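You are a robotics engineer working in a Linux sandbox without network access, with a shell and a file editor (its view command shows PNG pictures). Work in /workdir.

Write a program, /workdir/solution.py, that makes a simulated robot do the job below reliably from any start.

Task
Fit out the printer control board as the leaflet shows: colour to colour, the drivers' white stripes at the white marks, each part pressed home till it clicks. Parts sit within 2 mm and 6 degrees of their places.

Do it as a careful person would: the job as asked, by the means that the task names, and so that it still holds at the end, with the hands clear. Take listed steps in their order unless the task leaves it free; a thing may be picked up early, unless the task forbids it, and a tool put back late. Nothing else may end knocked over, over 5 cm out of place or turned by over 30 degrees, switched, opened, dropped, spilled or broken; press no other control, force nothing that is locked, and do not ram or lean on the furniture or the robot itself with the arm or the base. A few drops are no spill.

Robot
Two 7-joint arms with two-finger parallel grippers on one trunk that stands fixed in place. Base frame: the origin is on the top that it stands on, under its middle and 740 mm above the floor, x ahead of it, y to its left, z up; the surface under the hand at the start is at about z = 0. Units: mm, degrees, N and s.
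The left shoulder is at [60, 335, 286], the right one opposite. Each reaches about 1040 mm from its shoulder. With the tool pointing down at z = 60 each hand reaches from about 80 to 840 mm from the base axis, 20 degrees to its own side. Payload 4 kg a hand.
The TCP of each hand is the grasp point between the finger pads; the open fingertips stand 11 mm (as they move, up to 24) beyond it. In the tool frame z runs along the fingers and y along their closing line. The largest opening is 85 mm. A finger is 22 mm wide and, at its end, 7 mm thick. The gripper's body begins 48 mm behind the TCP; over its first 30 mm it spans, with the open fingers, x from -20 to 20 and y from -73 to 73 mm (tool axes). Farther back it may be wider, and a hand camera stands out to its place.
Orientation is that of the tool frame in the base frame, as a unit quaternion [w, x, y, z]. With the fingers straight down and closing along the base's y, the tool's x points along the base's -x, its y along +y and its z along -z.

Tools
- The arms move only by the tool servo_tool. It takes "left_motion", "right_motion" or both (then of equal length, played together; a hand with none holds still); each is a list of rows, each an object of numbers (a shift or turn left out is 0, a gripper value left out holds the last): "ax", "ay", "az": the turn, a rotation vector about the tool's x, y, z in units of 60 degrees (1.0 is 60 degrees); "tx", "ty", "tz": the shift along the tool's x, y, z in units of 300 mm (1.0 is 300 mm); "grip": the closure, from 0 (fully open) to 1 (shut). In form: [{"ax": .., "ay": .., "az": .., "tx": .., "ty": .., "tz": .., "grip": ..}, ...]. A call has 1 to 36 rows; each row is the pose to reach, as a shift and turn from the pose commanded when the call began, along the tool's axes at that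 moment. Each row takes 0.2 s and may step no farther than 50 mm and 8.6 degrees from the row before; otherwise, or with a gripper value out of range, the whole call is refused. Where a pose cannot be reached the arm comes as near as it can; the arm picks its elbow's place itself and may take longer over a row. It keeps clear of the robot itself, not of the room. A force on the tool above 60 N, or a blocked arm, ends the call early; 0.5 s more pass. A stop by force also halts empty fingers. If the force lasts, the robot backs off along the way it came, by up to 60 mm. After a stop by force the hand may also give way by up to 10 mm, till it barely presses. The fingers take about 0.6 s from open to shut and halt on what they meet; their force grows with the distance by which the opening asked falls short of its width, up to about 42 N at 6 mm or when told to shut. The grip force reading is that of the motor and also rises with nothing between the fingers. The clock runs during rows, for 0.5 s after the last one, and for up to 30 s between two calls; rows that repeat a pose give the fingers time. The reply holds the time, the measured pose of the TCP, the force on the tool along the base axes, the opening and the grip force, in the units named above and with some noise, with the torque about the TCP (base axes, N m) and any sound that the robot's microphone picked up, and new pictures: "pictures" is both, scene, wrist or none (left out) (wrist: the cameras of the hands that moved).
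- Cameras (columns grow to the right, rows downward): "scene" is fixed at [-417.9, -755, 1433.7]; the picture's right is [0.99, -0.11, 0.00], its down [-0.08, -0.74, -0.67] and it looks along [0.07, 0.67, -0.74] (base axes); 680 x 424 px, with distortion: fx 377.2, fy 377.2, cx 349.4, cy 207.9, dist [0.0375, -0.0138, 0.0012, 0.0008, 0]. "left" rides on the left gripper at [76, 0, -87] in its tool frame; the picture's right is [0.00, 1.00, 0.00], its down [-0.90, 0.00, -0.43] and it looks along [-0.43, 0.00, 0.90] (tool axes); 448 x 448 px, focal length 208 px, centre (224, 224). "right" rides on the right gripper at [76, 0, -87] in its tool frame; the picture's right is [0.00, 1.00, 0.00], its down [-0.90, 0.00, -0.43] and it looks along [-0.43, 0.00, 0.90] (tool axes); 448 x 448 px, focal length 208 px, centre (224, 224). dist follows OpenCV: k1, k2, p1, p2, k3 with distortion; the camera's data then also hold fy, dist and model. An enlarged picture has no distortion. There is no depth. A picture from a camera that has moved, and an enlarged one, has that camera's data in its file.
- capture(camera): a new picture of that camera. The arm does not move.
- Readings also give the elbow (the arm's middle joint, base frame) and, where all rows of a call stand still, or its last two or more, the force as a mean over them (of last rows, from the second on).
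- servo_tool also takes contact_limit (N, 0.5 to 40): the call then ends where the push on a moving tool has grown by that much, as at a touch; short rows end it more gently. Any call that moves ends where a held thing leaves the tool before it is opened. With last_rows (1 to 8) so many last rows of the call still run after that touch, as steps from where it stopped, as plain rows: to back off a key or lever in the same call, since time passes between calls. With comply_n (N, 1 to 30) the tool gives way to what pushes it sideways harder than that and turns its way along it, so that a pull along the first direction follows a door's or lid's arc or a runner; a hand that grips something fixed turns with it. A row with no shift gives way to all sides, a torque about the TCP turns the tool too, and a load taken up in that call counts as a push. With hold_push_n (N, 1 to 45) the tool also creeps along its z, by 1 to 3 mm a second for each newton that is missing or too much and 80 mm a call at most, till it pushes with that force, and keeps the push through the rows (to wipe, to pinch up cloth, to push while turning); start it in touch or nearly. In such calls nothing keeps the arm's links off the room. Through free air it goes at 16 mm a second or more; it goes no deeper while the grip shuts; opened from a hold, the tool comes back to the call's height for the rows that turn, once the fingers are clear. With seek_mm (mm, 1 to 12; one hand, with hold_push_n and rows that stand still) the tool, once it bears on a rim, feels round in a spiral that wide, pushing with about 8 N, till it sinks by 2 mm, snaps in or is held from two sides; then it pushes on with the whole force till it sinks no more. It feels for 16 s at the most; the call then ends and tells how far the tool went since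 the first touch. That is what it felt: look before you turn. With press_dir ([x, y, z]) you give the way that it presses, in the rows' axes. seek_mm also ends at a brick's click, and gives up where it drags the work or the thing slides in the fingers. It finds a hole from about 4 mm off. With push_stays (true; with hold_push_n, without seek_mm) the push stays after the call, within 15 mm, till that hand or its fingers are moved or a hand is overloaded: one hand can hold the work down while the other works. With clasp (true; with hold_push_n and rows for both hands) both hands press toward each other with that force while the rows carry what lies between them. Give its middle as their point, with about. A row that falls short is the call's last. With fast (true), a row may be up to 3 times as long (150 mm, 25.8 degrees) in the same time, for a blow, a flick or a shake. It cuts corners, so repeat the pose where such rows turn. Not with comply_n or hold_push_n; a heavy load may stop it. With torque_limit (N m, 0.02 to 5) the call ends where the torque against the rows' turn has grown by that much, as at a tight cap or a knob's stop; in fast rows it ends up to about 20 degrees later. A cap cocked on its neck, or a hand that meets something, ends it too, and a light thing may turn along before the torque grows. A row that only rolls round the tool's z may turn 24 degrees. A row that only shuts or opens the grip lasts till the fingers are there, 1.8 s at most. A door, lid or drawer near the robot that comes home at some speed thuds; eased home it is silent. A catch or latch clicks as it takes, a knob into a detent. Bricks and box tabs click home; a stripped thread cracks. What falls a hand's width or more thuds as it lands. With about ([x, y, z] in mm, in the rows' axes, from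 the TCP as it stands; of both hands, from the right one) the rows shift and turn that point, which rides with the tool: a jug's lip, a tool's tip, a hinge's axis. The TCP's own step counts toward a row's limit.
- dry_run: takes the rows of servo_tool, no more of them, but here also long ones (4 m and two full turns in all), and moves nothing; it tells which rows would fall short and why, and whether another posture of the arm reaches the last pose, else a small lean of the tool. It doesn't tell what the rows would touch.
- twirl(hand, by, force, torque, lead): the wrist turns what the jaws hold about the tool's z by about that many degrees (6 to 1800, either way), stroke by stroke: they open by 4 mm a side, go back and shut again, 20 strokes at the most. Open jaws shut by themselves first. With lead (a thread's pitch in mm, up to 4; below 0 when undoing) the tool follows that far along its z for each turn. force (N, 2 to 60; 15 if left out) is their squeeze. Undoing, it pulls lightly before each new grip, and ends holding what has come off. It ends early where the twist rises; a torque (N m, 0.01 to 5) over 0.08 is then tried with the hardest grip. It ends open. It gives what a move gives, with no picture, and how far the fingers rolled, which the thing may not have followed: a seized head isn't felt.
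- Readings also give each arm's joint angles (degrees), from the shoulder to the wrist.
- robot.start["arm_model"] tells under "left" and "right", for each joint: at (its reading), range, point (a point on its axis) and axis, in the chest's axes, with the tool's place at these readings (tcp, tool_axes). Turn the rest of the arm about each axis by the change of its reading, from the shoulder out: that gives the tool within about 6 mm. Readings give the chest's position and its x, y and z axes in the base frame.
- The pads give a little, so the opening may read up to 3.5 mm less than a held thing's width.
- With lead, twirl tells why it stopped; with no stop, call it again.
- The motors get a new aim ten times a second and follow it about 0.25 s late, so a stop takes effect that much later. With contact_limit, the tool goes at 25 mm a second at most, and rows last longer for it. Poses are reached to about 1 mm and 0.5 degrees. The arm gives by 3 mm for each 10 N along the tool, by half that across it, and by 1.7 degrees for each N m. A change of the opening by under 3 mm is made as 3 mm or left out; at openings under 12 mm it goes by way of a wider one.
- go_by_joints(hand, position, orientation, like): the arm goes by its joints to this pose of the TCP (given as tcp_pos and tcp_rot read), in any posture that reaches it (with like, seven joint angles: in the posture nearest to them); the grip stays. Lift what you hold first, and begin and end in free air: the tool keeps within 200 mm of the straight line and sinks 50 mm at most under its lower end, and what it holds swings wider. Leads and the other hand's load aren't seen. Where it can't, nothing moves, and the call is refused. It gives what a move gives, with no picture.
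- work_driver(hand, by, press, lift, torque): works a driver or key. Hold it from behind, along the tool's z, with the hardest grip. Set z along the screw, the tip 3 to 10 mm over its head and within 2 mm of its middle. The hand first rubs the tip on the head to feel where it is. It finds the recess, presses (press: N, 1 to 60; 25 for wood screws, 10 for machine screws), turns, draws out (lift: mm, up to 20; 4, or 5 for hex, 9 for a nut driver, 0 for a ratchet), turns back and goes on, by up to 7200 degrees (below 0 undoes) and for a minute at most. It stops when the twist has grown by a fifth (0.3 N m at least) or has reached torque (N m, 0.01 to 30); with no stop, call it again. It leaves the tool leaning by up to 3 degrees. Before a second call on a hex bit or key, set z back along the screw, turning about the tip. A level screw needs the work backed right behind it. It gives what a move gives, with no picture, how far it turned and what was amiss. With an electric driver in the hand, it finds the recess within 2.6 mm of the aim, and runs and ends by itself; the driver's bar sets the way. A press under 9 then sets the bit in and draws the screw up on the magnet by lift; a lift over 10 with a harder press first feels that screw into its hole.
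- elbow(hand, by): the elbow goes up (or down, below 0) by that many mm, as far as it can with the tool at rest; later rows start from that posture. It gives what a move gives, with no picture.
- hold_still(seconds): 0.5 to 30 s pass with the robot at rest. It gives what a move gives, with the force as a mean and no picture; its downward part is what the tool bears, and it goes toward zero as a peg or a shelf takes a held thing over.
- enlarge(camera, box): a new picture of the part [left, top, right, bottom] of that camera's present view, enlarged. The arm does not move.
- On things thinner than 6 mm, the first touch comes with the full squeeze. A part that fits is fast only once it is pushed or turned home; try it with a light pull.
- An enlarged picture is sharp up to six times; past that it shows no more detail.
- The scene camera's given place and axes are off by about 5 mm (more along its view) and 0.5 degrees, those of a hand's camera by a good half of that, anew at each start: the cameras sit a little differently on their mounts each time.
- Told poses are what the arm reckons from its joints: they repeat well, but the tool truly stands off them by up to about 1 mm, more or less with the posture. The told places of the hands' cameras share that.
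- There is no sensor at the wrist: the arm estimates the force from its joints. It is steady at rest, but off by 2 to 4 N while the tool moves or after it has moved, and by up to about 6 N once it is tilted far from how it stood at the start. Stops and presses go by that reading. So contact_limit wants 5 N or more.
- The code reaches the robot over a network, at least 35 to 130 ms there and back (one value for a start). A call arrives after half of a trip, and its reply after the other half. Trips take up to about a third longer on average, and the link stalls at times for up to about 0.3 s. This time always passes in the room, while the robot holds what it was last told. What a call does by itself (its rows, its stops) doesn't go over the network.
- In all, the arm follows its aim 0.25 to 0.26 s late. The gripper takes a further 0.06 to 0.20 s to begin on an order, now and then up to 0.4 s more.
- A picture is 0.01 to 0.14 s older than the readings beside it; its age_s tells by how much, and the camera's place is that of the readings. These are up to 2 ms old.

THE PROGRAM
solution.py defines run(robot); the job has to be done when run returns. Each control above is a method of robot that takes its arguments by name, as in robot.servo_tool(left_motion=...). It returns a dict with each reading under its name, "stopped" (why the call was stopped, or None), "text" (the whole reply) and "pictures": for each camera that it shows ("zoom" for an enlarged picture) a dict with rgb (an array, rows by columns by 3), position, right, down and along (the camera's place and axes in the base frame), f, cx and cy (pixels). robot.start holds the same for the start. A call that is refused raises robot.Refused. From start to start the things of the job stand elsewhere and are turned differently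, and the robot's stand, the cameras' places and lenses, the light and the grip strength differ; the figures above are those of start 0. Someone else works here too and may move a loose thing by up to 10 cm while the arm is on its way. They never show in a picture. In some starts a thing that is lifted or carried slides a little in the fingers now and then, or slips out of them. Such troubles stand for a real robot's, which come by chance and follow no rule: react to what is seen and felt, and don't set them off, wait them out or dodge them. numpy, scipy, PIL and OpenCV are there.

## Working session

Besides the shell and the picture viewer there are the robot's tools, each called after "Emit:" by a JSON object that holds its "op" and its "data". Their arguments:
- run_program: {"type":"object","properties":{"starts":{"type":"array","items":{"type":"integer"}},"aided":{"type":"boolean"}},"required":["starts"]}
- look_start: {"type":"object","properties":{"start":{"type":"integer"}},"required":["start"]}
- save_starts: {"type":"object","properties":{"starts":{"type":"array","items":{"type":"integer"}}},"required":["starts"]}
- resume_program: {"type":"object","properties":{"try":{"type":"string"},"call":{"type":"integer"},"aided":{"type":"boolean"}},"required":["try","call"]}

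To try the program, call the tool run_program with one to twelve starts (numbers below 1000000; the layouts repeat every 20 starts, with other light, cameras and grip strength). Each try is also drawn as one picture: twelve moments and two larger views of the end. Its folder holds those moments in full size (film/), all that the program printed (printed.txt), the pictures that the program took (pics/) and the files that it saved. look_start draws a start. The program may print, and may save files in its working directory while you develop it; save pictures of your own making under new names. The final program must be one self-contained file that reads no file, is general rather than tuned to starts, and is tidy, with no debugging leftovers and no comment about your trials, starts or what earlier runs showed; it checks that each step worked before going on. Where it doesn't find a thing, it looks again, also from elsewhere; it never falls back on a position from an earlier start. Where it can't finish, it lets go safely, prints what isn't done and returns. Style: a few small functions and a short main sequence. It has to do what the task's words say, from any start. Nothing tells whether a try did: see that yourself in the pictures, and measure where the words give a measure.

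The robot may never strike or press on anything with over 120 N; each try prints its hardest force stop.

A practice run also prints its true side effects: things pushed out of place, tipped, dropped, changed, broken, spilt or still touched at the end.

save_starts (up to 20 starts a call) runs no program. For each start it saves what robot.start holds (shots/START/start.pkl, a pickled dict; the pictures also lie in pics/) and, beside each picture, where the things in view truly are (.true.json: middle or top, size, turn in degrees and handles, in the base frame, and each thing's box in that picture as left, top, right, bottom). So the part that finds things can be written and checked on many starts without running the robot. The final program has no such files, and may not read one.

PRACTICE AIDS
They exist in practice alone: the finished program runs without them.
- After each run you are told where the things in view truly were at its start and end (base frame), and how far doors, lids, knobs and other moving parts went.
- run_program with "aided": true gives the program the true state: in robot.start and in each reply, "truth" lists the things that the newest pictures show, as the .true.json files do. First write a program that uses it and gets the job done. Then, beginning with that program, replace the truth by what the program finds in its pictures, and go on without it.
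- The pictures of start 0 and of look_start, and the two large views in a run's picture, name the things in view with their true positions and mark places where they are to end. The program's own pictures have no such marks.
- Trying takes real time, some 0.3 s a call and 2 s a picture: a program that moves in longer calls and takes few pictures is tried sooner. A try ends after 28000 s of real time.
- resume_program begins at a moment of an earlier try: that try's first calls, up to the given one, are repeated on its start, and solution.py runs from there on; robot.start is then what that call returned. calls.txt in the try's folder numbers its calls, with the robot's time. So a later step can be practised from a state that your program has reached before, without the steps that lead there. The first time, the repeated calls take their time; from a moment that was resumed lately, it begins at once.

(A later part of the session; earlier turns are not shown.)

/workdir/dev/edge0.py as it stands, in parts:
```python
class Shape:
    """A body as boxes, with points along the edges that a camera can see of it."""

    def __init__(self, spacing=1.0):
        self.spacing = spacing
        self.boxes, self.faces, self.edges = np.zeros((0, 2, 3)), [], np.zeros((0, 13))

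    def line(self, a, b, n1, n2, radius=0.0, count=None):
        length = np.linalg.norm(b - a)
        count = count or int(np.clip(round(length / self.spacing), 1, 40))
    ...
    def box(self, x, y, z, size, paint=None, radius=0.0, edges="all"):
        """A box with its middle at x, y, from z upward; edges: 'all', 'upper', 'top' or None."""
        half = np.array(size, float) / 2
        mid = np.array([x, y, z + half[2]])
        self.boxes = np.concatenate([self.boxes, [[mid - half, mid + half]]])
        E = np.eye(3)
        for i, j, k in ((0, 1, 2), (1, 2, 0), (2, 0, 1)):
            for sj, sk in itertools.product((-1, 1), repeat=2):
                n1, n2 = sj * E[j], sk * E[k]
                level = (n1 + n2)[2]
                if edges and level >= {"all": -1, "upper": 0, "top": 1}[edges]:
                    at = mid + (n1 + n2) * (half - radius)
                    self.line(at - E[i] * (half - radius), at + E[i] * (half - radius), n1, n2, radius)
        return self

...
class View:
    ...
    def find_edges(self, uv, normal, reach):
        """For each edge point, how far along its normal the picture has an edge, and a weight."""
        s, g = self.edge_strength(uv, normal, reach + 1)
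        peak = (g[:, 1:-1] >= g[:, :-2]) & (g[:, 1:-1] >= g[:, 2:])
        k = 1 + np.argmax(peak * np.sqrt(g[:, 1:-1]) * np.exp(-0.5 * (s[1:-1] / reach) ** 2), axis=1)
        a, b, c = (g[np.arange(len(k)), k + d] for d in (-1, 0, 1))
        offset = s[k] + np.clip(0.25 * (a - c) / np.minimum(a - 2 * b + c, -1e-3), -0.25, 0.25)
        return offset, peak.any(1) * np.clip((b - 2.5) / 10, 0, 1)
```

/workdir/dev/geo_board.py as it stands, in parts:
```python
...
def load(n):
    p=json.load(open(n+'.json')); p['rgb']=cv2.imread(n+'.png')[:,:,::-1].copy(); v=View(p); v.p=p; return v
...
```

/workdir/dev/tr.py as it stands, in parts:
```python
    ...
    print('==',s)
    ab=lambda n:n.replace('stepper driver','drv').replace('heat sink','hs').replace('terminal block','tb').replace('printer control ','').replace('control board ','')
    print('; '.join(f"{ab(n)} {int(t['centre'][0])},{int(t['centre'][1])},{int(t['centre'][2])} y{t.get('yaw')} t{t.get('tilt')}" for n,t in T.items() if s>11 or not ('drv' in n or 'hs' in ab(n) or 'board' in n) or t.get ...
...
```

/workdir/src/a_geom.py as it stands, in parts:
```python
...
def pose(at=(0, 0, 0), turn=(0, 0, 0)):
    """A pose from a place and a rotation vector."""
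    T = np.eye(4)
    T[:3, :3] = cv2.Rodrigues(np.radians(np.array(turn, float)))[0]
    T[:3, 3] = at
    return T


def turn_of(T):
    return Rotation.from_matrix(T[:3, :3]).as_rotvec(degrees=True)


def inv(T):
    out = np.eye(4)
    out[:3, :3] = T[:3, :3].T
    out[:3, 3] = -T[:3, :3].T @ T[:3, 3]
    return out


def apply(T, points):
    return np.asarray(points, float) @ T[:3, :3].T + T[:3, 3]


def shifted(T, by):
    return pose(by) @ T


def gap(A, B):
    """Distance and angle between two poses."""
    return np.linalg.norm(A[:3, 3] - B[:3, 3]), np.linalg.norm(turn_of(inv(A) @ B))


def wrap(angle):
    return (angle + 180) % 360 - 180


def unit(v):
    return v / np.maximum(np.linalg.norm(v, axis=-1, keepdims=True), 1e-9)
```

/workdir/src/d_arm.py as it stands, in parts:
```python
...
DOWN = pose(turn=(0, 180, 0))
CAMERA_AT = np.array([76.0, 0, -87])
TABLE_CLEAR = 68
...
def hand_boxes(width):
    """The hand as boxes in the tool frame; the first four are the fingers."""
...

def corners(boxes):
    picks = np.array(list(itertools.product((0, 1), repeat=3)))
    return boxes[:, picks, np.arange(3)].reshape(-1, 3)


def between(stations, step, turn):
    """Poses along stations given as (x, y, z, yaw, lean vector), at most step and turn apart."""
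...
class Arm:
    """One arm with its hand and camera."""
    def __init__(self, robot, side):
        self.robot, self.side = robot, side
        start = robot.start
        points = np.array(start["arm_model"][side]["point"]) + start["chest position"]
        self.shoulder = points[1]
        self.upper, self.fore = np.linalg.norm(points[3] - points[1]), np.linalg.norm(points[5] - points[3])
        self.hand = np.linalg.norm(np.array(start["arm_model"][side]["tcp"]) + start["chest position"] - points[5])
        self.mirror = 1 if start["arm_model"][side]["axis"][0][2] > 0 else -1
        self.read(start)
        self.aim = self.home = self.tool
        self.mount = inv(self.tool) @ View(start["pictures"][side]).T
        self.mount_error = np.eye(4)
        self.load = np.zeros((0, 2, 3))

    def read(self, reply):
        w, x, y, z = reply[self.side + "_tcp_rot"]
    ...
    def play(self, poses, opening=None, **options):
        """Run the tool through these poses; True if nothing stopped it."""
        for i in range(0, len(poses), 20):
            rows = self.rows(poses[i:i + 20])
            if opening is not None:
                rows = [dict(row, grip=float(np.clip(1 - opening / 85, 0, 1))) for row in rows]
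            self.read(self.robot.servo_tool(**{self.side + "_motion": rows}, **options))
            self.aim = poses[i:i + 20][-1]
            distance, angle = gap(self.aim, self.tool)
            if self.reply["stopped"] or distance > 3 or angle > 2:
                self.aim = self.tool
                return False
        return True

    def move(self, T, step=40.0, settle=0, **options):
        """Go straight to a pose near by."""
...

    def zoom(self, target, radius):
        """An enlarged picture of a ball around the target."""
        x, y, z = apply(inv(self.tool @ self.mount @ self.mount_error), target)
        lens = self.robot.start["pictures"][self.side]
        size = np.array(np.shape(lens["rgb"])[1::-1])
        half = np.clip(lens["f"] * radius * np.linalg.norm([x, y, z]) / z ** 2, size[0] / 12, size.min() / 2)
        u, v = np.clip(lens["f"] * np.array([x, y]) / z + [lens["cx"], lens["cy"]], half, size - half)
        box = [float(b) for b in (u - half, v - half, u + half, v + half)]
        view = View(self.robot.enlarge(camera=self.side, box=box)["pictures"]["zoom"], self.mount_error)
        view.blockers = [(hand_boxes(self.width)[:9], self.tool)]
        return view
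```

View /workdir/dev/m.png

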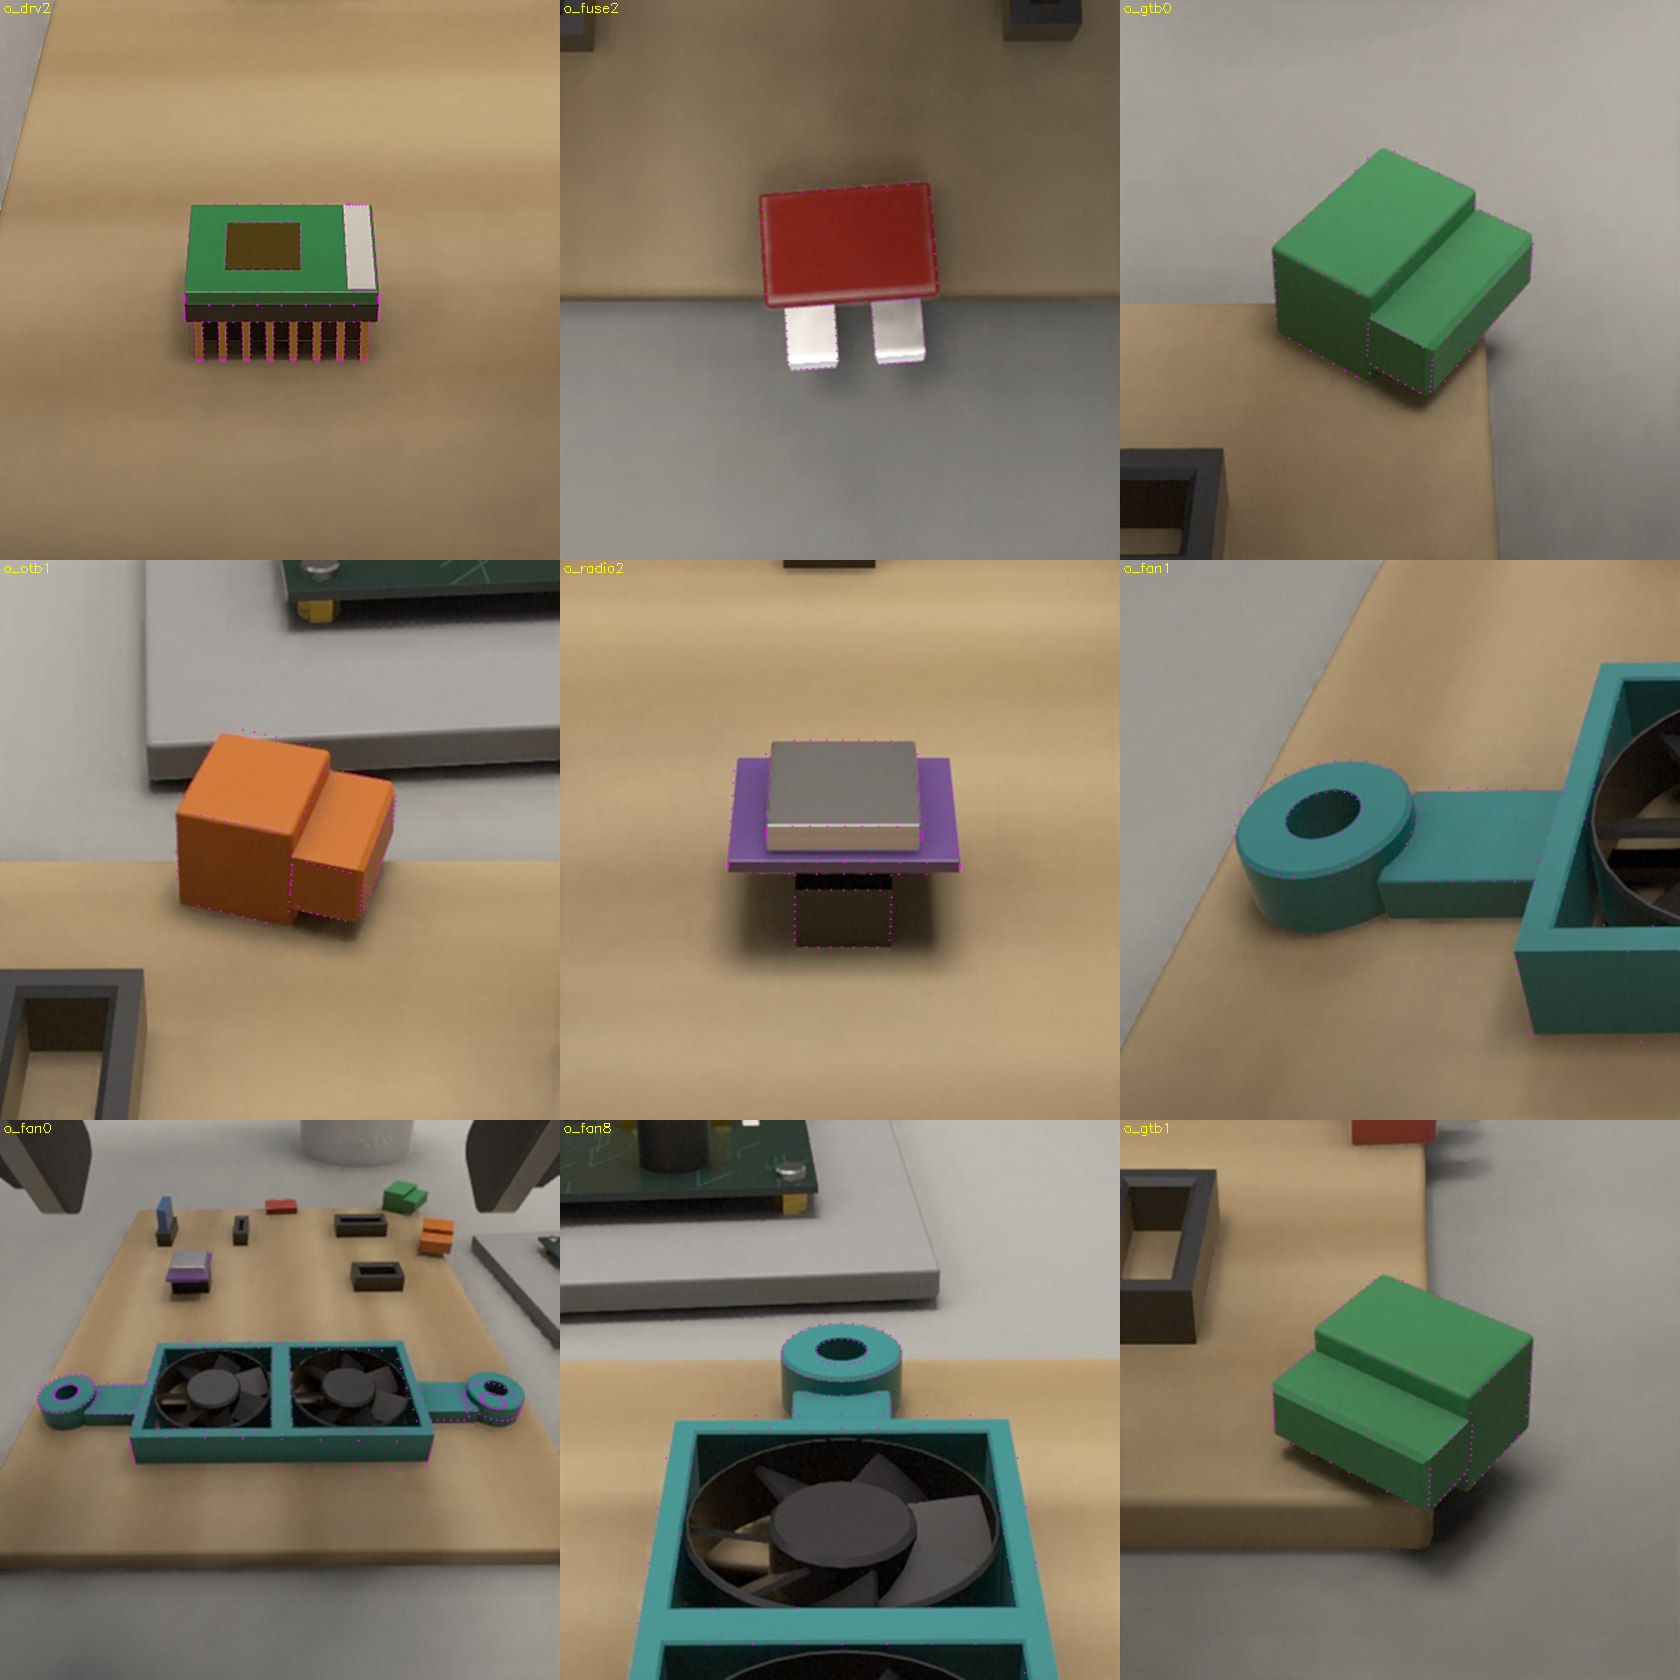

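```bash
cd /workdir; cat > src/b_shapes.py <<'E'

# ---------------------------------------------------------------- shapes of the things

UP = np.array([0, 0, 1.0])


class Shape:
    """A body as boxes, with points along the edges that a camera can see of it."""

    def __init__(self, spacing=0.8):
        self.spacing = spacing
        self.boxes = np.zeros((0, 2, 3))
        self.edges = np.zeros((0, 13))  # point, tangent, the two faces' normals, rounding
        self.skins = []  # corners, normal (of a flat patch), whether it has the part's colour

    def line(self, a, b, n1, n2, radius=0.0):
        length = np.linalg.norm(b - a)
        count = int(np.clip(round(length / self.spacing) - 1, 1, 40))
        s = (np.arange(count)[:, None] + 1) / (count + 1)
        rest = np.r_[(b - a) / length, n1, n2, radius]
        self.edges = np.vstack([self.edges, np.c_[a + s * (b - a), np.tile(rest, (count, 1))]])

    def box(self, x, y, z, size, coloured=False, radius=0.0, edges="all"):
        """A box with its middle at x, y, from z upward; edges: 'all', 'upper', 'top' or None."""
        half = np.array(size, float) / 2
        mid = np.array([x, y, z + half[2]])
        self.boxes = np.concatenate([self.boxes, [[mid - half, mid + half]]])
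        if coloured is not None:
            self.skins.append((corners(self.boxes[-1:]), None, coloured))
        E = np.eye(3)
        for (i, j, k), sj, sk in itertools.product(((0, 1, 2), (1, 2, 0), (2, 0, 1)), (-1, 1), (-1, 1)):
            n1, n2 = sj * E[j], sk * E[k]
            if edges and (n1 + n2)[2] >= {"all": -1, "upper": 0, "top": 1}[edges]:
                at = mid + (n1 + n2) * (half - radius)
                self.line(at - E[i] * (half - radius), at + E[i] * (half - radius), n1, n2, radius)

    def patch(self, mid, size, normal=UP):
        """A rectangle of another colour on a face."""
        mid, normal = np.array(mid, float), np.array(normal, float)
        u, v = (np.eye(3)[i] * size[k] / 2 for k, i in enumerate(np.flatnonzero(normal == 0)))
        ring = [mid - u - v, mid + u - v, mid + u + v, mid - u + v]
        self.skins.append((np.array(ring), normal, False))
        for a, b in zip(ring, ring[1:] + ring[:1]):
            self.line(a, b, normal, normal)

    def circle(self, x, y, z, r):
        """A disc of another colour on a top face."""
        a = np.linspace(0, 2 * np.pi, int(2 * np.pi * r / self.spacing), endpoint=False)
        out, up = np.c_[np.cos(a), np.sin(a), 0 * a], np.tile(UP, (len(a), 1))
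        self.skins.append((out * r + [x, y, z], UP, False))
        self.edges = np.vstack([self.edges, np.c_[out * r + [x, y, z], np.cross(up, out), up, up, 0 * a]])


def corners(boxes):
    return boxes[:, list(itertools.product((0, 1), repeat=3)), np.arange(3)].reshape(-1, 3)


def driver_shape():
    s = Shape()
    for x in (-6.35, 6.35):
        s.box(x, 0, 6, (2.54, 20.32, 2.5))
        for i in range(8):
            s.box(x, (i - 3.5) * 2.54, 0, (0.8, 0.8, 6), coloured=None)
    s.box(0, 0, 8.5, (15.24, 20.32, 1.6), True, 0.1)
    s.patch((0, 8.45, 10.12), (14.6, 3))
    s.patch((0, -2, 10.12), (8.1, 8.1))
    return s


def heatsink_shape():
    s = Shape(1.0)
    s.box(0, 0, 0, (13, 13, 2), None)
    for x, y in itertools.product((-5.5, -1.83, 1.83, 5.5), repeat=2):
        s.box(x, y, 2, (2, 2, 10), None, edges="upper" if max(abs(x), abs(y)) > 5 else "top")
    s.skins.append((corners(np.array([[(-6.3, -6.3, 0), (6.3, 6.3, 11.5)]])), None, True))
    return s


def fuse_shape():
    s = Shape(0.6)
    for y in (-4.65, 4.65):
        s.box(0, y, 0, (0.8, 5.2, 6.5))
    s.box(0, 0, 6.5, (5, 19, 12.5), True, 0.5)
    return s


def block_shape(poles):
    s = Shape()
    s.box(0, 0, 0, (5.08 * poles, 7, 8.5), True, 0.6)
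    s.box(0, 0, 8, (5.08 * poles, 13, 12), True, 0.4)
    for x in (np.arange(poles) - (poles - 1) / 2) * 5.08:
        s.circle(x, 0, 20.02, 1.7)
        s.patch((x, -6.52, 12.5), (3, 3.6), (0, -1, 0))
    return s


def radio_shape():
    s = Shape()
    s.box(0, 0, 0, (10, 3, 6.5), edges=None)
    s.box(0, 0, 6.5, (12, 6, 2.5), edges=None)
    s.box(0, 0, 9, (18, 24, 1.6), True, 0.2)
    s.box(0, 0, 10.6, (15, 16, 3.2), False, 0.3, "upper")
    return s


def fan_shape():
    s = Shape(1.5)
    s.box(0, 0, 0, (88, 44, 12), True)
    for side in (-1, 1):
        s.patch((side * 22, 0, 12.02), (39, 39))
        s.box(side * 53, 0, 0, (18, 14, 5), True, edges="top")
        s.box(side * 70, 0, 0, (12.5, 12.5, 7.9), None, edges=None)
        s.circle(side * 70, 0, 8, 8.7)
        ring = s.skins.pop()[0]
        s.skins.append((np.vstack([ring, ring * [1, 1, 0]]), None, True))
        s.circle(side * 70, 0, 8.02, 3.9)
    return s


PCB, RIM = 14.6, 23.05
DRIVER_PLACES = {"red": -42, "green": -14, "blue": 14, "yellow": 42}
SOCKETS = [(colour, x + d, 28, (4.7, 22.9), (2.7, 20.9)) for colour, x in DRIVER_PLACES.items() for d in (-6.35, 6.35)] + [
    ("green", -64, -30, (25, 11.7), (22.5, 9.15)), ("orange", -28, -30, (19.9, 11.7), (17.4, 9.15)),
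    ("red", 4, -30, (6.9, 20.7), (3.1, 16.9)), ("blue", 30, -30, (6.9, 20.7), (3.1, 16.9)),
    (None, 64, -30, (14.3, 7.3), (12.1, 5.1))]


def board_shape():
    s = Shape(2.0)
    s.box(0, 0, 0, (220, 150, 8), None, edges=None)
    s.box(0, 0, 8, (170, 110, PCB - 8), None, edges="top")
    for colour, x, y, outer, mouth in SOCKETS:
        s.box(x, y, PCB, (*outer, RIM - PCB), colour, edges="upper")
        s.patch((x, y, RIM), mouth)
    for x in DRIVER_PLACES.values():
        s.patch((x, 43.5, PCB), (16.1, 3.1))
        s.box(x, 7, PCB, (5, 5, 6.3), None, edges=None)
        s.circle(x, 7, 21, 2.65)
    for side in (-1, 1):
        s.box(side * 70, 28, PCB, (13, 13, 25.8), None, edges=None)
        s.box(side * 70, 28, 40.6, (6.5, 6.5, 9.9), None, edges=None)
        s.circle(side * 70, 28, 40.55, 6.6)
        s.circle(side * 70, 28, 50.55, 2.5)
        s.circle(side * 80, 50, 16.5, 2.5)
        s.circle(side * 80, -50, 16.5, 2.5)
    s.box(-72, -4, PCB, (12, 12, 6.9), None, edges="upper")
    s.box(79, -4, PCB, (12, 9, 3.25), None, edges="top")
    s.box(0, -7, PCB, (14, 14, 1.3), None, edges="top")
    return s


def tray_shape(holders):
    """A wooden parts board with its black holders."""
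    s = Shape(3.0)
    s.box(0, 0, 0, (170, 220, 8), edges="top")
    for x, y, size in holders:
        s.box(x, y, 8, size, edges="top")
    return s


BOARD = board_shape()
TRAYS = [tray_shape([(x, y, (8, 18, 7.5)) for x in (-40, 40) for y in (-75, -25)]),
         tray_shape([(60, -70, (7.5, 21, 8)), (30, -70, (7.5, 21, 8)), (-45, -75, (26, 13, 8)), (-45, -25, (21, 13, 8)),
                     (40, -18, (17.7, 10.3, 8))])]
SIDES = [(0, 0, 0), (180, 0, 0), (90, 0, 0), (-90, 0, 0), (0, 90, 0), (0, -90, 0)]


class Part:
    """A part: its shape, its seat on the board, and where it is believed to be."""

    def __init__(self, colour, kind, shape, seat, travel, body, turns, rests):
        self.name, self.colour, self.kind, self.shape = f"{colour} {kind}", colour, kind, shape
        self.seat = pose(seat)
        self.travel = travel  # from the mouth of its socket to home
        self.body = np.array([(-body[0] / 2, -body[1] / 2, body[2]), (body[0] / 2, body[1] / 2, body[3])])  # where it is gripped
        self.turns = [pose(turn=(0, 0, a)) for a in range(0, 360, 360 // turns)]  # turns that leave it the same
        self.rests = [pose(turn=turn) for turn in rests]  # the ways it can lie
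        points = corners(shape.boxes)
        self.middle = (points.min(0) + points.max(0)) / 2
        self.radius = np.linalg.norm(points - self.middle, axis=1).max()
        self.T, self.fitted = None, False

    def centre(self):
        return apply(self.T, self.middle)


def leaflet_parts():
    """The parts in the order of the leaflet's steps."""
    drivers = [Part(c, "driver", driver_shape(), (x, 28, RIM - 6), 6, (15.24, 20.32, 6, 10.1), 1, SIDES)
               for c, x in DRIVER_PLACES.items()]
    heatsinks = [Part(c, "heatsink", heatsink_shape(), (x, 26, RIM + 4.1), 0, (13, 13, 0, 12), 4, SIDES[:3])
                 for c, x in DRIVER_PLACES.items()]
    fuses = [Part(c, "fuse", fuse_shape(), (x, -30, RIM - 6.5), 6.5, (5, 19, 6.5, 19), 2, SIDES[:3] + SIDES[4:5])
             for c, x in (("red", 4), ("blue", 30))]
    blocks = [Part(c, "terminal block", block_shape(poles), (x, -30, RIM - 8), 8, (5.08 * poles, 13, 8, 20), 1, SIDES)
              for c, x, poles in (("green", -64, 4), ("orange", -28, 3))]
    radio = Part("purple", "radio module", radio_shape(), (64, -30, RIM - 6.5), 6.5, (18, 24, 9, 10.6), 2,
                 SIDES[:2] + [(41, 0, 0), (0, 66, 0)])
    fan = Part("teal", "fan bridge", fan_shape(), (0, 28, 40.6), 10, (88, 44, 0, 12), 2, SIDES[:3])
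    return drivers + heatsinks + fuses + blocks + [radio, fan]

E
cat > src/c_vision.py <<'E'

# ---------------------------------------------------------------- pictures

# hue range and least saturation, once the table is made grey
COLOURS = {"red": (-18, 9, 0.25), "orange": (10, 27, 0.58), "wood": (22, 42, 0.25), "yellow": (41, 66, 0.35),
           "green": (100, 158, 0.25), "teal": (163, 195, 0.28), "blue": (200, 238, 0.25), "purple": (246, 300, 0.2)}


def table_white(rgb):
    """The colour of the grey table: the commonest pale colour in a wide picture."""
    pixels = cv2.blur(np.asarray(rgb, np.float32), (5, 5))[::3, ::3].reshape(-1, 3)
    pixels = pixels[(pixels.min(1) > 50) & (pixels.min(1) > 0.65 * pixels.max(1))]
    tint = pixels / pixels.mean(1, keepdims=True)
    white = np.median(tint, axis=0)
    for width in (0.08, 0.04, 0.03):
        white = np.average(tint, axis=0, weights=np.exp(-((tint - white) ** 2).sum(1) / width ** 2) + 1e-9)
    return white


def hidden(points, eye, boxes, slack=0.1):
    """Which points do the boxes hide from the eye (all in the boxes' frame)?"""
    ray = eye - points
    ray = np.where(np.abs(ray) < 1e-6, 1e-6, ray)[:, None]
    a, b = (boxes[:, 0] + slack - points[:, None]) / ray, (boxes[:, 1] - slack - points[:, None]) / ray
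    near, far = np.minimum(a, b).max(2), np.maximum(a, b).min(2)
    return ((near < far) & (far > 0) & (near < 1)).any(1)


class View:
    """A picture with its camera's pose T, and the bodies that stand in the way."""

    def __init__(self, picture, T, white, blockers=()):
        self.rgb, self.T, self.blockers = np.asarray(picture["rgb"]), T, list(blockers)
        self.f, self.c = picture["f"], np.array([picture["cx"], picture["cy"]]) - 0.5
        self.soft = cv2.GaussianBlur(self.rgb.astype(np.float32), (0, 0), 0.8)
        self.hsv = cv2.cvtColor(self.soft / white.astype(np.float32), cv2.COLOR_RGB2HSV)

    def project(self, points):
        p = (points - self.T[:3, 3]) @ self.T[:3, :3]
        return self.c + self.f * p[..., :2] / np.maximum(p[..., 2:], 1)

    def ray(self, uv):
        return unit(np.insert((np.asarray(uv) - self.c) / self.f, 2, 1, axis=-1) @ self.T[:3, :3].T)

    def on_plane(self, uv, z):
        ray = self.ray(uv)
        return self.T[:3, 3] + ray * (z - self.T[2, 3]) / np.minimum(ray[..., 2:], -0.05)

    def pixel_size(self, point):
        return (point - self.T[:3, 3]) @ self.T[:3, 2] / self.f

    def inside(self, uv, margin=0):
        return ((uv >= margin) & (uv <= np.array(self.rgb.shape[1::-1]) - 1 - margin)).all(-1)

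    def shows(self, points):
        seen = self.inside(self.project(points), 4)
        for boxes, B in self.blockers:
            seen &= ~hidden(apply(inv(B), points), apply(inv(B), self.T[:3, 3]), boxes)
        return seen

    def mask(self, colour):
        """From 0 to 1, how surely each pixel has this colour."""
        low, high, saturation = COLOURS[colour]
        hue, sat, value = cv2.split(self.hsv)
        within = (high - low) / 2 - np.abs(wrap(hue - (low + high) / 2))
        return np.clip(np.minimum.reduce([within / 4, (sat - saturation) / 0.12, (sat * value - 9) / 6]) + 0.5, 0, 1)

    def from_above(self, image, centre, half, step, z):
        """The image laid on the level z: rows run along the base's x, columns along its y."""
        x, y = np.mgrid[-half:half:step, -half:half:step]
        return sample(image, self.project(np.stack([x + centre[0], y + centre[1], 0 * x + z], -1)), cv2.BORDER_CONSTANT)

    def outline(self, shape, T):
        """The edge points of a shape that show in this view: body points, pixels, normals in the picture."""
        eye = apply(inv(T), self.T[:3, 3])
        core, tangent, n1, n2, radius = np.split(shape.edges, [3, 6, 9, 12], axis=1)
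        ray = unit(eye - core)
        f1, f2 = (ray * n1).sum(1), (ray * n2).sum(1)
        side = unit(np.cross(ray, tangent))
        side *= np.sign((side * (n1 + n2)).sum(1))[:, None]
        points = core + radius * np.where((np.minimum(f1, f2) > 0)[:, None], unit(n1 + n2), side)
        keep = np.flatnonzero((np.maximum(f1, f2) > 0.05) & self.shows(apply(T, points)))
        keep = keep[~hidden((core + radius * (n1 + n2))[keep], eye, shape.boxes)]
        uv = self.project(apply(T, points[keep]))
        along = self.project(apply(T, points[keep] + 0.1 * tangent[keep])) - uv
        return points[keep], uv, unit(along)[:, ::-1] * [1, -1]

    def find_edges(self, uv, normal, reach):
        """For each edge point, how far along its normal the picture has an edge, and a weight."""
        if not len(uv):
            return np.zeros(0), np.zeros(0)
        s = np.arange(-2 * reach - 3, 2 * reach + 4) / 2
        line = uv[:, None] + s[:, None] * normal[:, None]
        along = normal[:, None, ::-1] * [1.2, -1.2]
        colour = sum(sample(self.soft, line + k * along) for k in (-1, 0, 1)) / 3
        step, s = np.linalg.norm(colour[:, 2:] - colour[:, :-2], axis=2), s[2:-2]
        peak = (step[:, 1:-1] >= step[:, :-2]) & (step[:, 1:-1] >= step[:, 2:])
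        k = np.argmax(peak * np.sqrt(step[:, 1:-1]) * np.exp(-0.5 * (s / reach) ** 2), axis=1)
        a, b, c = (step[np.arange(len(k)), k + d] for d in range(3))
        offset = s[k] + np.clip(0.25 * (a - c) / np.minimum(a - 2 * b + c, -1e-3), -0.25, 0.25)
        return offset, peak.any(1) * np.clip((b - 2) / 6, 0, 1)

    def paint(self, shape, T, origin=0, scale=1, size=None, colour=True):
        """Where a shape would show this colour."""
        canvas = np.zeros(size or self.rgb.shape[:2], np.uint8)
        eye = apply(inv(T), self.T[:3, 3])
        layers = [(np.abs(eye[2] - ring[:, 2].mean()) if normal is None else -1, i) for i, (ring, normal, _) in enumerate(shape.skins)
                  if normal is None or (eye - ring[0]) @ normal > 0]
        for _, i in sorted(layers, reverse=True):
            ring, _, paint = shape.skins[i]
            uv = np.round((self.project(apply(T, ring)) - origin) * scale * 16).astype(np.int32)
            cv2.fillConvexPoly(canvas, cv2.convexHull(uv), int(paint == colour), cv2.LINE_8, 4)
        return canvas


def sample(image, uv, border=cv2.BORDER_REPLICATE):
    uv = uv.astype(np.float32)
    return cv2.remap(image, uv[..., 0], uv[..., 1], cv2.INTER_LINEAR, borderMode=border)


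def nudged(T, x, pivot, axes=np.eye(3)):
    """The pose T, shifted by x[:3] and turned by x[3:] about the pivot, along the given axes."""
    return pose(pivot + axes @ x[:3], axes @ x[3:]) @ pose(-pivot) @ T


def fit(shape, T, views, spread, prior=None, axes=np.eye(3), reaches=(5, 3, 2, 2)):
    """Refine a pose by the shape's edges; spread tells how far it may lie from the prior (3 shifts, 3 turns)."""
    prior = T if prior is None else prior
    middle = shape.edges[:, :3].mean(0)
    pivot = apply(prior, middle)
    x = np.r_[axes.T @ (apply(T, middle) - pivot), axes.T @ turn_of(T @ inv(prior))]
    for reach in reaches:
        found = []
        for view in views:
            points, uv, normal = view.outline(shape, nudged(prior, x, pivot, axes))
            offset, weight = view.find_edges(uv, normal, reach)
            found.append((view, points, uv + offset[:, None] * normal, normal, weight))

        def misses(x):
            T = nudged(prior, x, pivot, axes)
            return np.concatenate([((view.project(apply(T, p)) - uv) * n).sum(1) for view, p, uv, n, _ in found])

        slope = np.stack([misses(x + 0.01 * e) - misses(x) for e in np.eye(6)], 1) / 0.01
        stiffness = np.diag(4 / np.square(spread, dtype=float))
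        for _ in range(4):
            miss = misses(x)
            weight = np.concatenate([f[4] for f in found]) / (1 + (miss / (0.3 * reach)) ** 2) ** 2
            x = x - np.linalg.solve(slope.T * weight @ slope + stiffness, slope.T @ (weight * miss) + stiffness @ x)
    return nudged(prior, x, pivot, axes)


def edge_match(shape, T, views):
    """The share of the shape's visible edge points that lie on edges of the pictures."""
    hits = []
    for view in views:
        offset, weight = view.find_edges(*view.outline(shape, T)[1:], 3)
        hits.append(weight * np.exp(-0.5 * (offset / 0.8) ** 2))
    hits = np.concatenate(hits)
    return hits.sum() / (len(hits) + 5)


def search(shape, T, view, span, turns=(0,), axis=UP):
    """The pose within span mm across the view, and among the turns about the axis, whose edges match best."""
    pivot = apply(T, shape.edges[:, :3].mean(0))
    size = view.pixel_size(pivot)
    gx, gy = (cv2.Sobel(view.soft, -1, *d) / 4 for d in ((1, 0), (0, 1)))
    pad = int(span / size) + 2
    maps = [np.linalg.norm(gx * np.cos(a) + gy * np.sin(a), axis=2) for a in np.arange(12) * np.pi / 12]
    maps = np.array([cv2.GaussianBlur(np.pad(np.sqrt(np.minimum(m, 50)), pad + 1), (0, 0), 0.8) for m in maps])
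    du, dv = np.mgrid[-pad:pad + 1:1 + pad // 25, -pad:pad + 1:1 + pad // 25].reshape(2, -1)
    best = (0, T)
    for turn in turns:
        turned = nudged(T, np.r_[0, 0, 0, axis * turn], pivot)
        _, uv, normal = view.outline(shape, turned)
        every = slice(None, None, 1 + len(uv) // 700)
        u, v = np.round(uv[every].T).astype(int) + pad + 1
        way = np.round(np.arctan2(normal[every, 1], normal[every, 0]) * 12 / np.pi).astype(int) % 12
        score = maps[way, v + dv[:, None], u + du[:, None]].sum(1) / (len(u) + 5)
        k = np.argmax(score)
        if score[k] > best[0]:
            best = (score[k], shifted(turned, view.T[:3, :2] @ [du[k], dv[k]] * size))
    return best[1]


def spot_board(view):
    """A rough pose of the control board from the pattern of its coloured sockets, and how well that matches."""
    centre, half, step = view.T[:2, 3], 500, 2.5
    maps = {colour: np.minimum(cv2.GaussianBlur(view.from_above(view.mask(colour), centre, half, step, RIM), (0, 0), 1.5), 0.4)
            for colour in ("red", "green", "blue", "yellow", "orange")}
    best = (0, None)
    for yaw in range(0, 360, 3):
        total = 0
        for colour, x, y, _, mouth in SOCKETS[:-1]:
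            for at in {(x, y - mouth[1] / 2), (x, y + mouth[1] / 2)}:
                dx, dy, _ = np.round(apply(pose(turn=(0, 0, yaw)), (*at, 0)) / step).astype(int)
                total = total + maps[colour][40 + dx:dx - 40, 40 + dy:dy - 40] / (0.4 * 24)
        i, j = np.unravel_index(np.argmax(total), total.shape)
        if total[i, j] > best[0]:
            best = (total[i, j], pose((*(centre - half + step * np.array([i + 40, j + 40])), 0), (0, 0, yaw)))
    return best

E
sed -i 's/^def corners(boxes):\n    picks.*//' src/d_arm.py
python3 - <<'E'
s=open('src/d_arm.py').read()
s=s.replace('''def corners(boxes):
    picks = np.array(list(itertools.product((0, 1), repeat=3)))
    return boxes[:, picks, np.arange(3)].reshape(-1, 3)


''','')
s=s.replace('CAMERA_AT = np.array([76.0, 0, -87])','MOUNT = pose((76.35, 0, -87), (0, -25.5, 0)) @ pose(turn=(0, 0, 90))')
s=s.replace('''        self.mount = inv(self.tool) @ View(start["pictures"][side]).T
        self.mount_error = np.eye(4)
''','''        self.mount = MOUNT
        self.lens = start["pictures"][side]
        self.white = table_white(self.lens["rgb"])
''')
s=s[:s.index('    def zoom(self')]+'''    def view(self, picture):
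        """A view from the present pose; the picture's axes tell the tool's turn more finely than the readings."""
        axes = Rotation.from_matrix(np.array([picture[k] for k in ("right", "down", "along")]).T).as_matrix()
        self.tool = self.tool.copy()
        self.tool[:3, :3] = axes @ MOUNT[:3, :3].T
        return View(picture, self.tool @ self.mount, self.white, [(hand_boxes(self.width)[:9], self.tool)])

    def zoom(self, target, radius):
        """An enlarged picture of a ball around the target."""
        x, y, z = apply(inv(self.tool @ self.mount), target)
        size = np.array(np.shape(self.lens["rgb"])[1::-1])
        half = np.clip(self.lens["f"] * radius * np.linalg.norm([x, y, z]) / z ** 2, size[0] / 12, size.min() / 2.05)
        u, v = np.clip(self.lens["f"] * np.array([x, y]) / z + [self.lens["cx"], self.lens["cy"]], half, size - half)
        box = [float(b) for b in (u - half, v - half, u + half, v + half)]
        return self.view(self.robot.enlarge(camera=self.side, box=box)["pictures"]["zoom"])

'''
s=s.replace('''                self.aim = self.tool
                return False
        return True''','''                self.aim = self.tool
                return False
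            if not options and not self.pushing:
                self.aim = shifted(self.aim, 0.25 * (self.tool - self.aim)[:3, 3])
        return True''')
s=s.replace("        self.load = np.zeros((0, 2, 3))\n","        self.load = np.zeros((0, 2, 3))\n        self.pushing = False\n")
open('src/d_arm.py','w').write(s)
E
cat > dev/t_spot.py <<'E'
for f in ('a_geom','b_shapes','c_vision','d_arm'): exec(open(f'src/{f}.py').read())
import pickle,json,time
np.set_printoptions(precision=2,suppress=True,linewidth=160)
class Rb: pass
for s in range(20):
    r=Rb(); r.start=pickle.load(open(f'shots/{s}/start.pkl','rb'))
    tr={t['name']:t for c in ('left','right','scene') for t in json.load(open(f'shots/{s}/pics/000_{c}.true.json'))['things']}
    b=tr['printer control board']; B=pose((*b['centre'][:2],0),(0,0,b['yaw'])); out=f'{s} '
    for side in ('left','right'):
        A=Arm(r,side); v=A.view(A.lens); t=time.time(); sc,T=spot_board(v)
        out+=f"| {A.white} {sc:.2f} {np.array(gap(T,B))} {time.time()-t:.1f}s "
    print(out)
E
python3 dev/t_spot.py
```

```text
0 | [1.06 1.03 0.91] 1.00 [4.15 1.  ] 0.2s | [1.04 1.01 0.95] 0.92 [1.15 1.  ] 0.2s 
1 | [1.07 1.01 0.92] 0.93 [3.24 1.  ] 0.2s | [1.04 1.01 0.95] 0.92 [4.97 2.  ] 0.2s 
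2 | [1.06 1.01 0.93] 0.98 [2.33 2.  ] 0.2s | [1.03 1.01 0.96] 1.00 [0.03 2.  ] 0.2s 
3 | [1.04 1.01 0.95] 0.93 [3.77 2.  ] 0.2s | [1.04 1.01 0.95] 0.18 [140.65 167.  ] 0.2s 
4 | [1.07 1.02 0.91] 0.97 [8.76 1.  ] 0.2s | [1.04 1.02 0.94] 1.00 [3.03 1.  ] 0.2s 
5 | [1.05 1.01 0.93] 0.96 [6.79 1.  ] 0.2s | [1.07 1.01 0.92] 1.00 [7.34 1.  ] 0.2s 
6 | [0.96 1.   1.03] 0.78 [3.67 0.  ] 0.2s | [1.01 1.   0.99] 0.93 [5.64 0.  ] 0.2s 
7 | [1.04 1.02 0.94] 1.00 [7.44 0.  ] 0.2s | [1.06 1.01 0.93] 1.00 [1.74 0.  ] 0.2s 
8 | [1.07 1.   0.93] 0.63 [8.37 1.  ] 0.2s | [1.05 1.01 0.94] 0.98 [6.09 1.  ] 0.2s 
9 | [0.99 1.02 1.  ] 0.80 [6.36 2.  ] 0.2s | [0.98 1.02 1.  ] 0.79 [4.74 2.  ] 0.2s 
10 | [1.03 1.01 0.96] 0.93 [2.63 1.  ] 0.2s | [1.06 1.01 0.94] 1.00 [0.53 1.  ] 0.2s 
11 | [1.04 1.   0.96] 0.60 [3.34 4.  ] 0.2s | [0.97 1.02 1.02] 0.96 [5.39 1.  ] 0.2s 
12 | [1.07 1.01 0.92] 0.17 [109.9  89. ] 0.2s | [1.04 1.02 0.95] 0.77 [5.27 2.  ] 0.2s 
13 | [1.07 1.01 0.92] 1.00 [4.29 3.  ] 0.2s | [1.07 1.01 0.92] 1.00 [3.64 0.  ] 0.2s 
14 | [1.06 1.02 0.92] 0.30 [2.84 1.  ] 0.2s | [1.09 1.01 0.9 ] 0.16 [171.98 178.  ] 0.2s 
15 | [1.05 1.02 0.94] 1.00 [7.36 3.  ] 0.2s | [1.09 1.02 0.9 ] 1.00 [2.31 0.  ] 0.2s 
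16 | [1.08 1.01 0.92] 0.88 [3.75 2.  ] 0.2s | [1.11 1.   0.9 ] 0.99 [3.77 2.  ] 0.2s 
17 | [1.04 1.01 0.95] 1.00 [7.17 3.  ] 0.2s | [1.06 1.01 0.93] 0.97 [0.57 3.  ] 0.2s 
18 | [1.03 1.02 0.95] 0.98 [2.34 0.  ] 0.2s | [1.05 1.   0.94] 0.21 [202.26  18.  ] 0.2s 
19 | [1.11 1.01 0.89] 0.76 [6.42 2.  ] 0.2s | [1.08 1.   0.92] 0.17 [189.57  80.  ] 0.2s 
```

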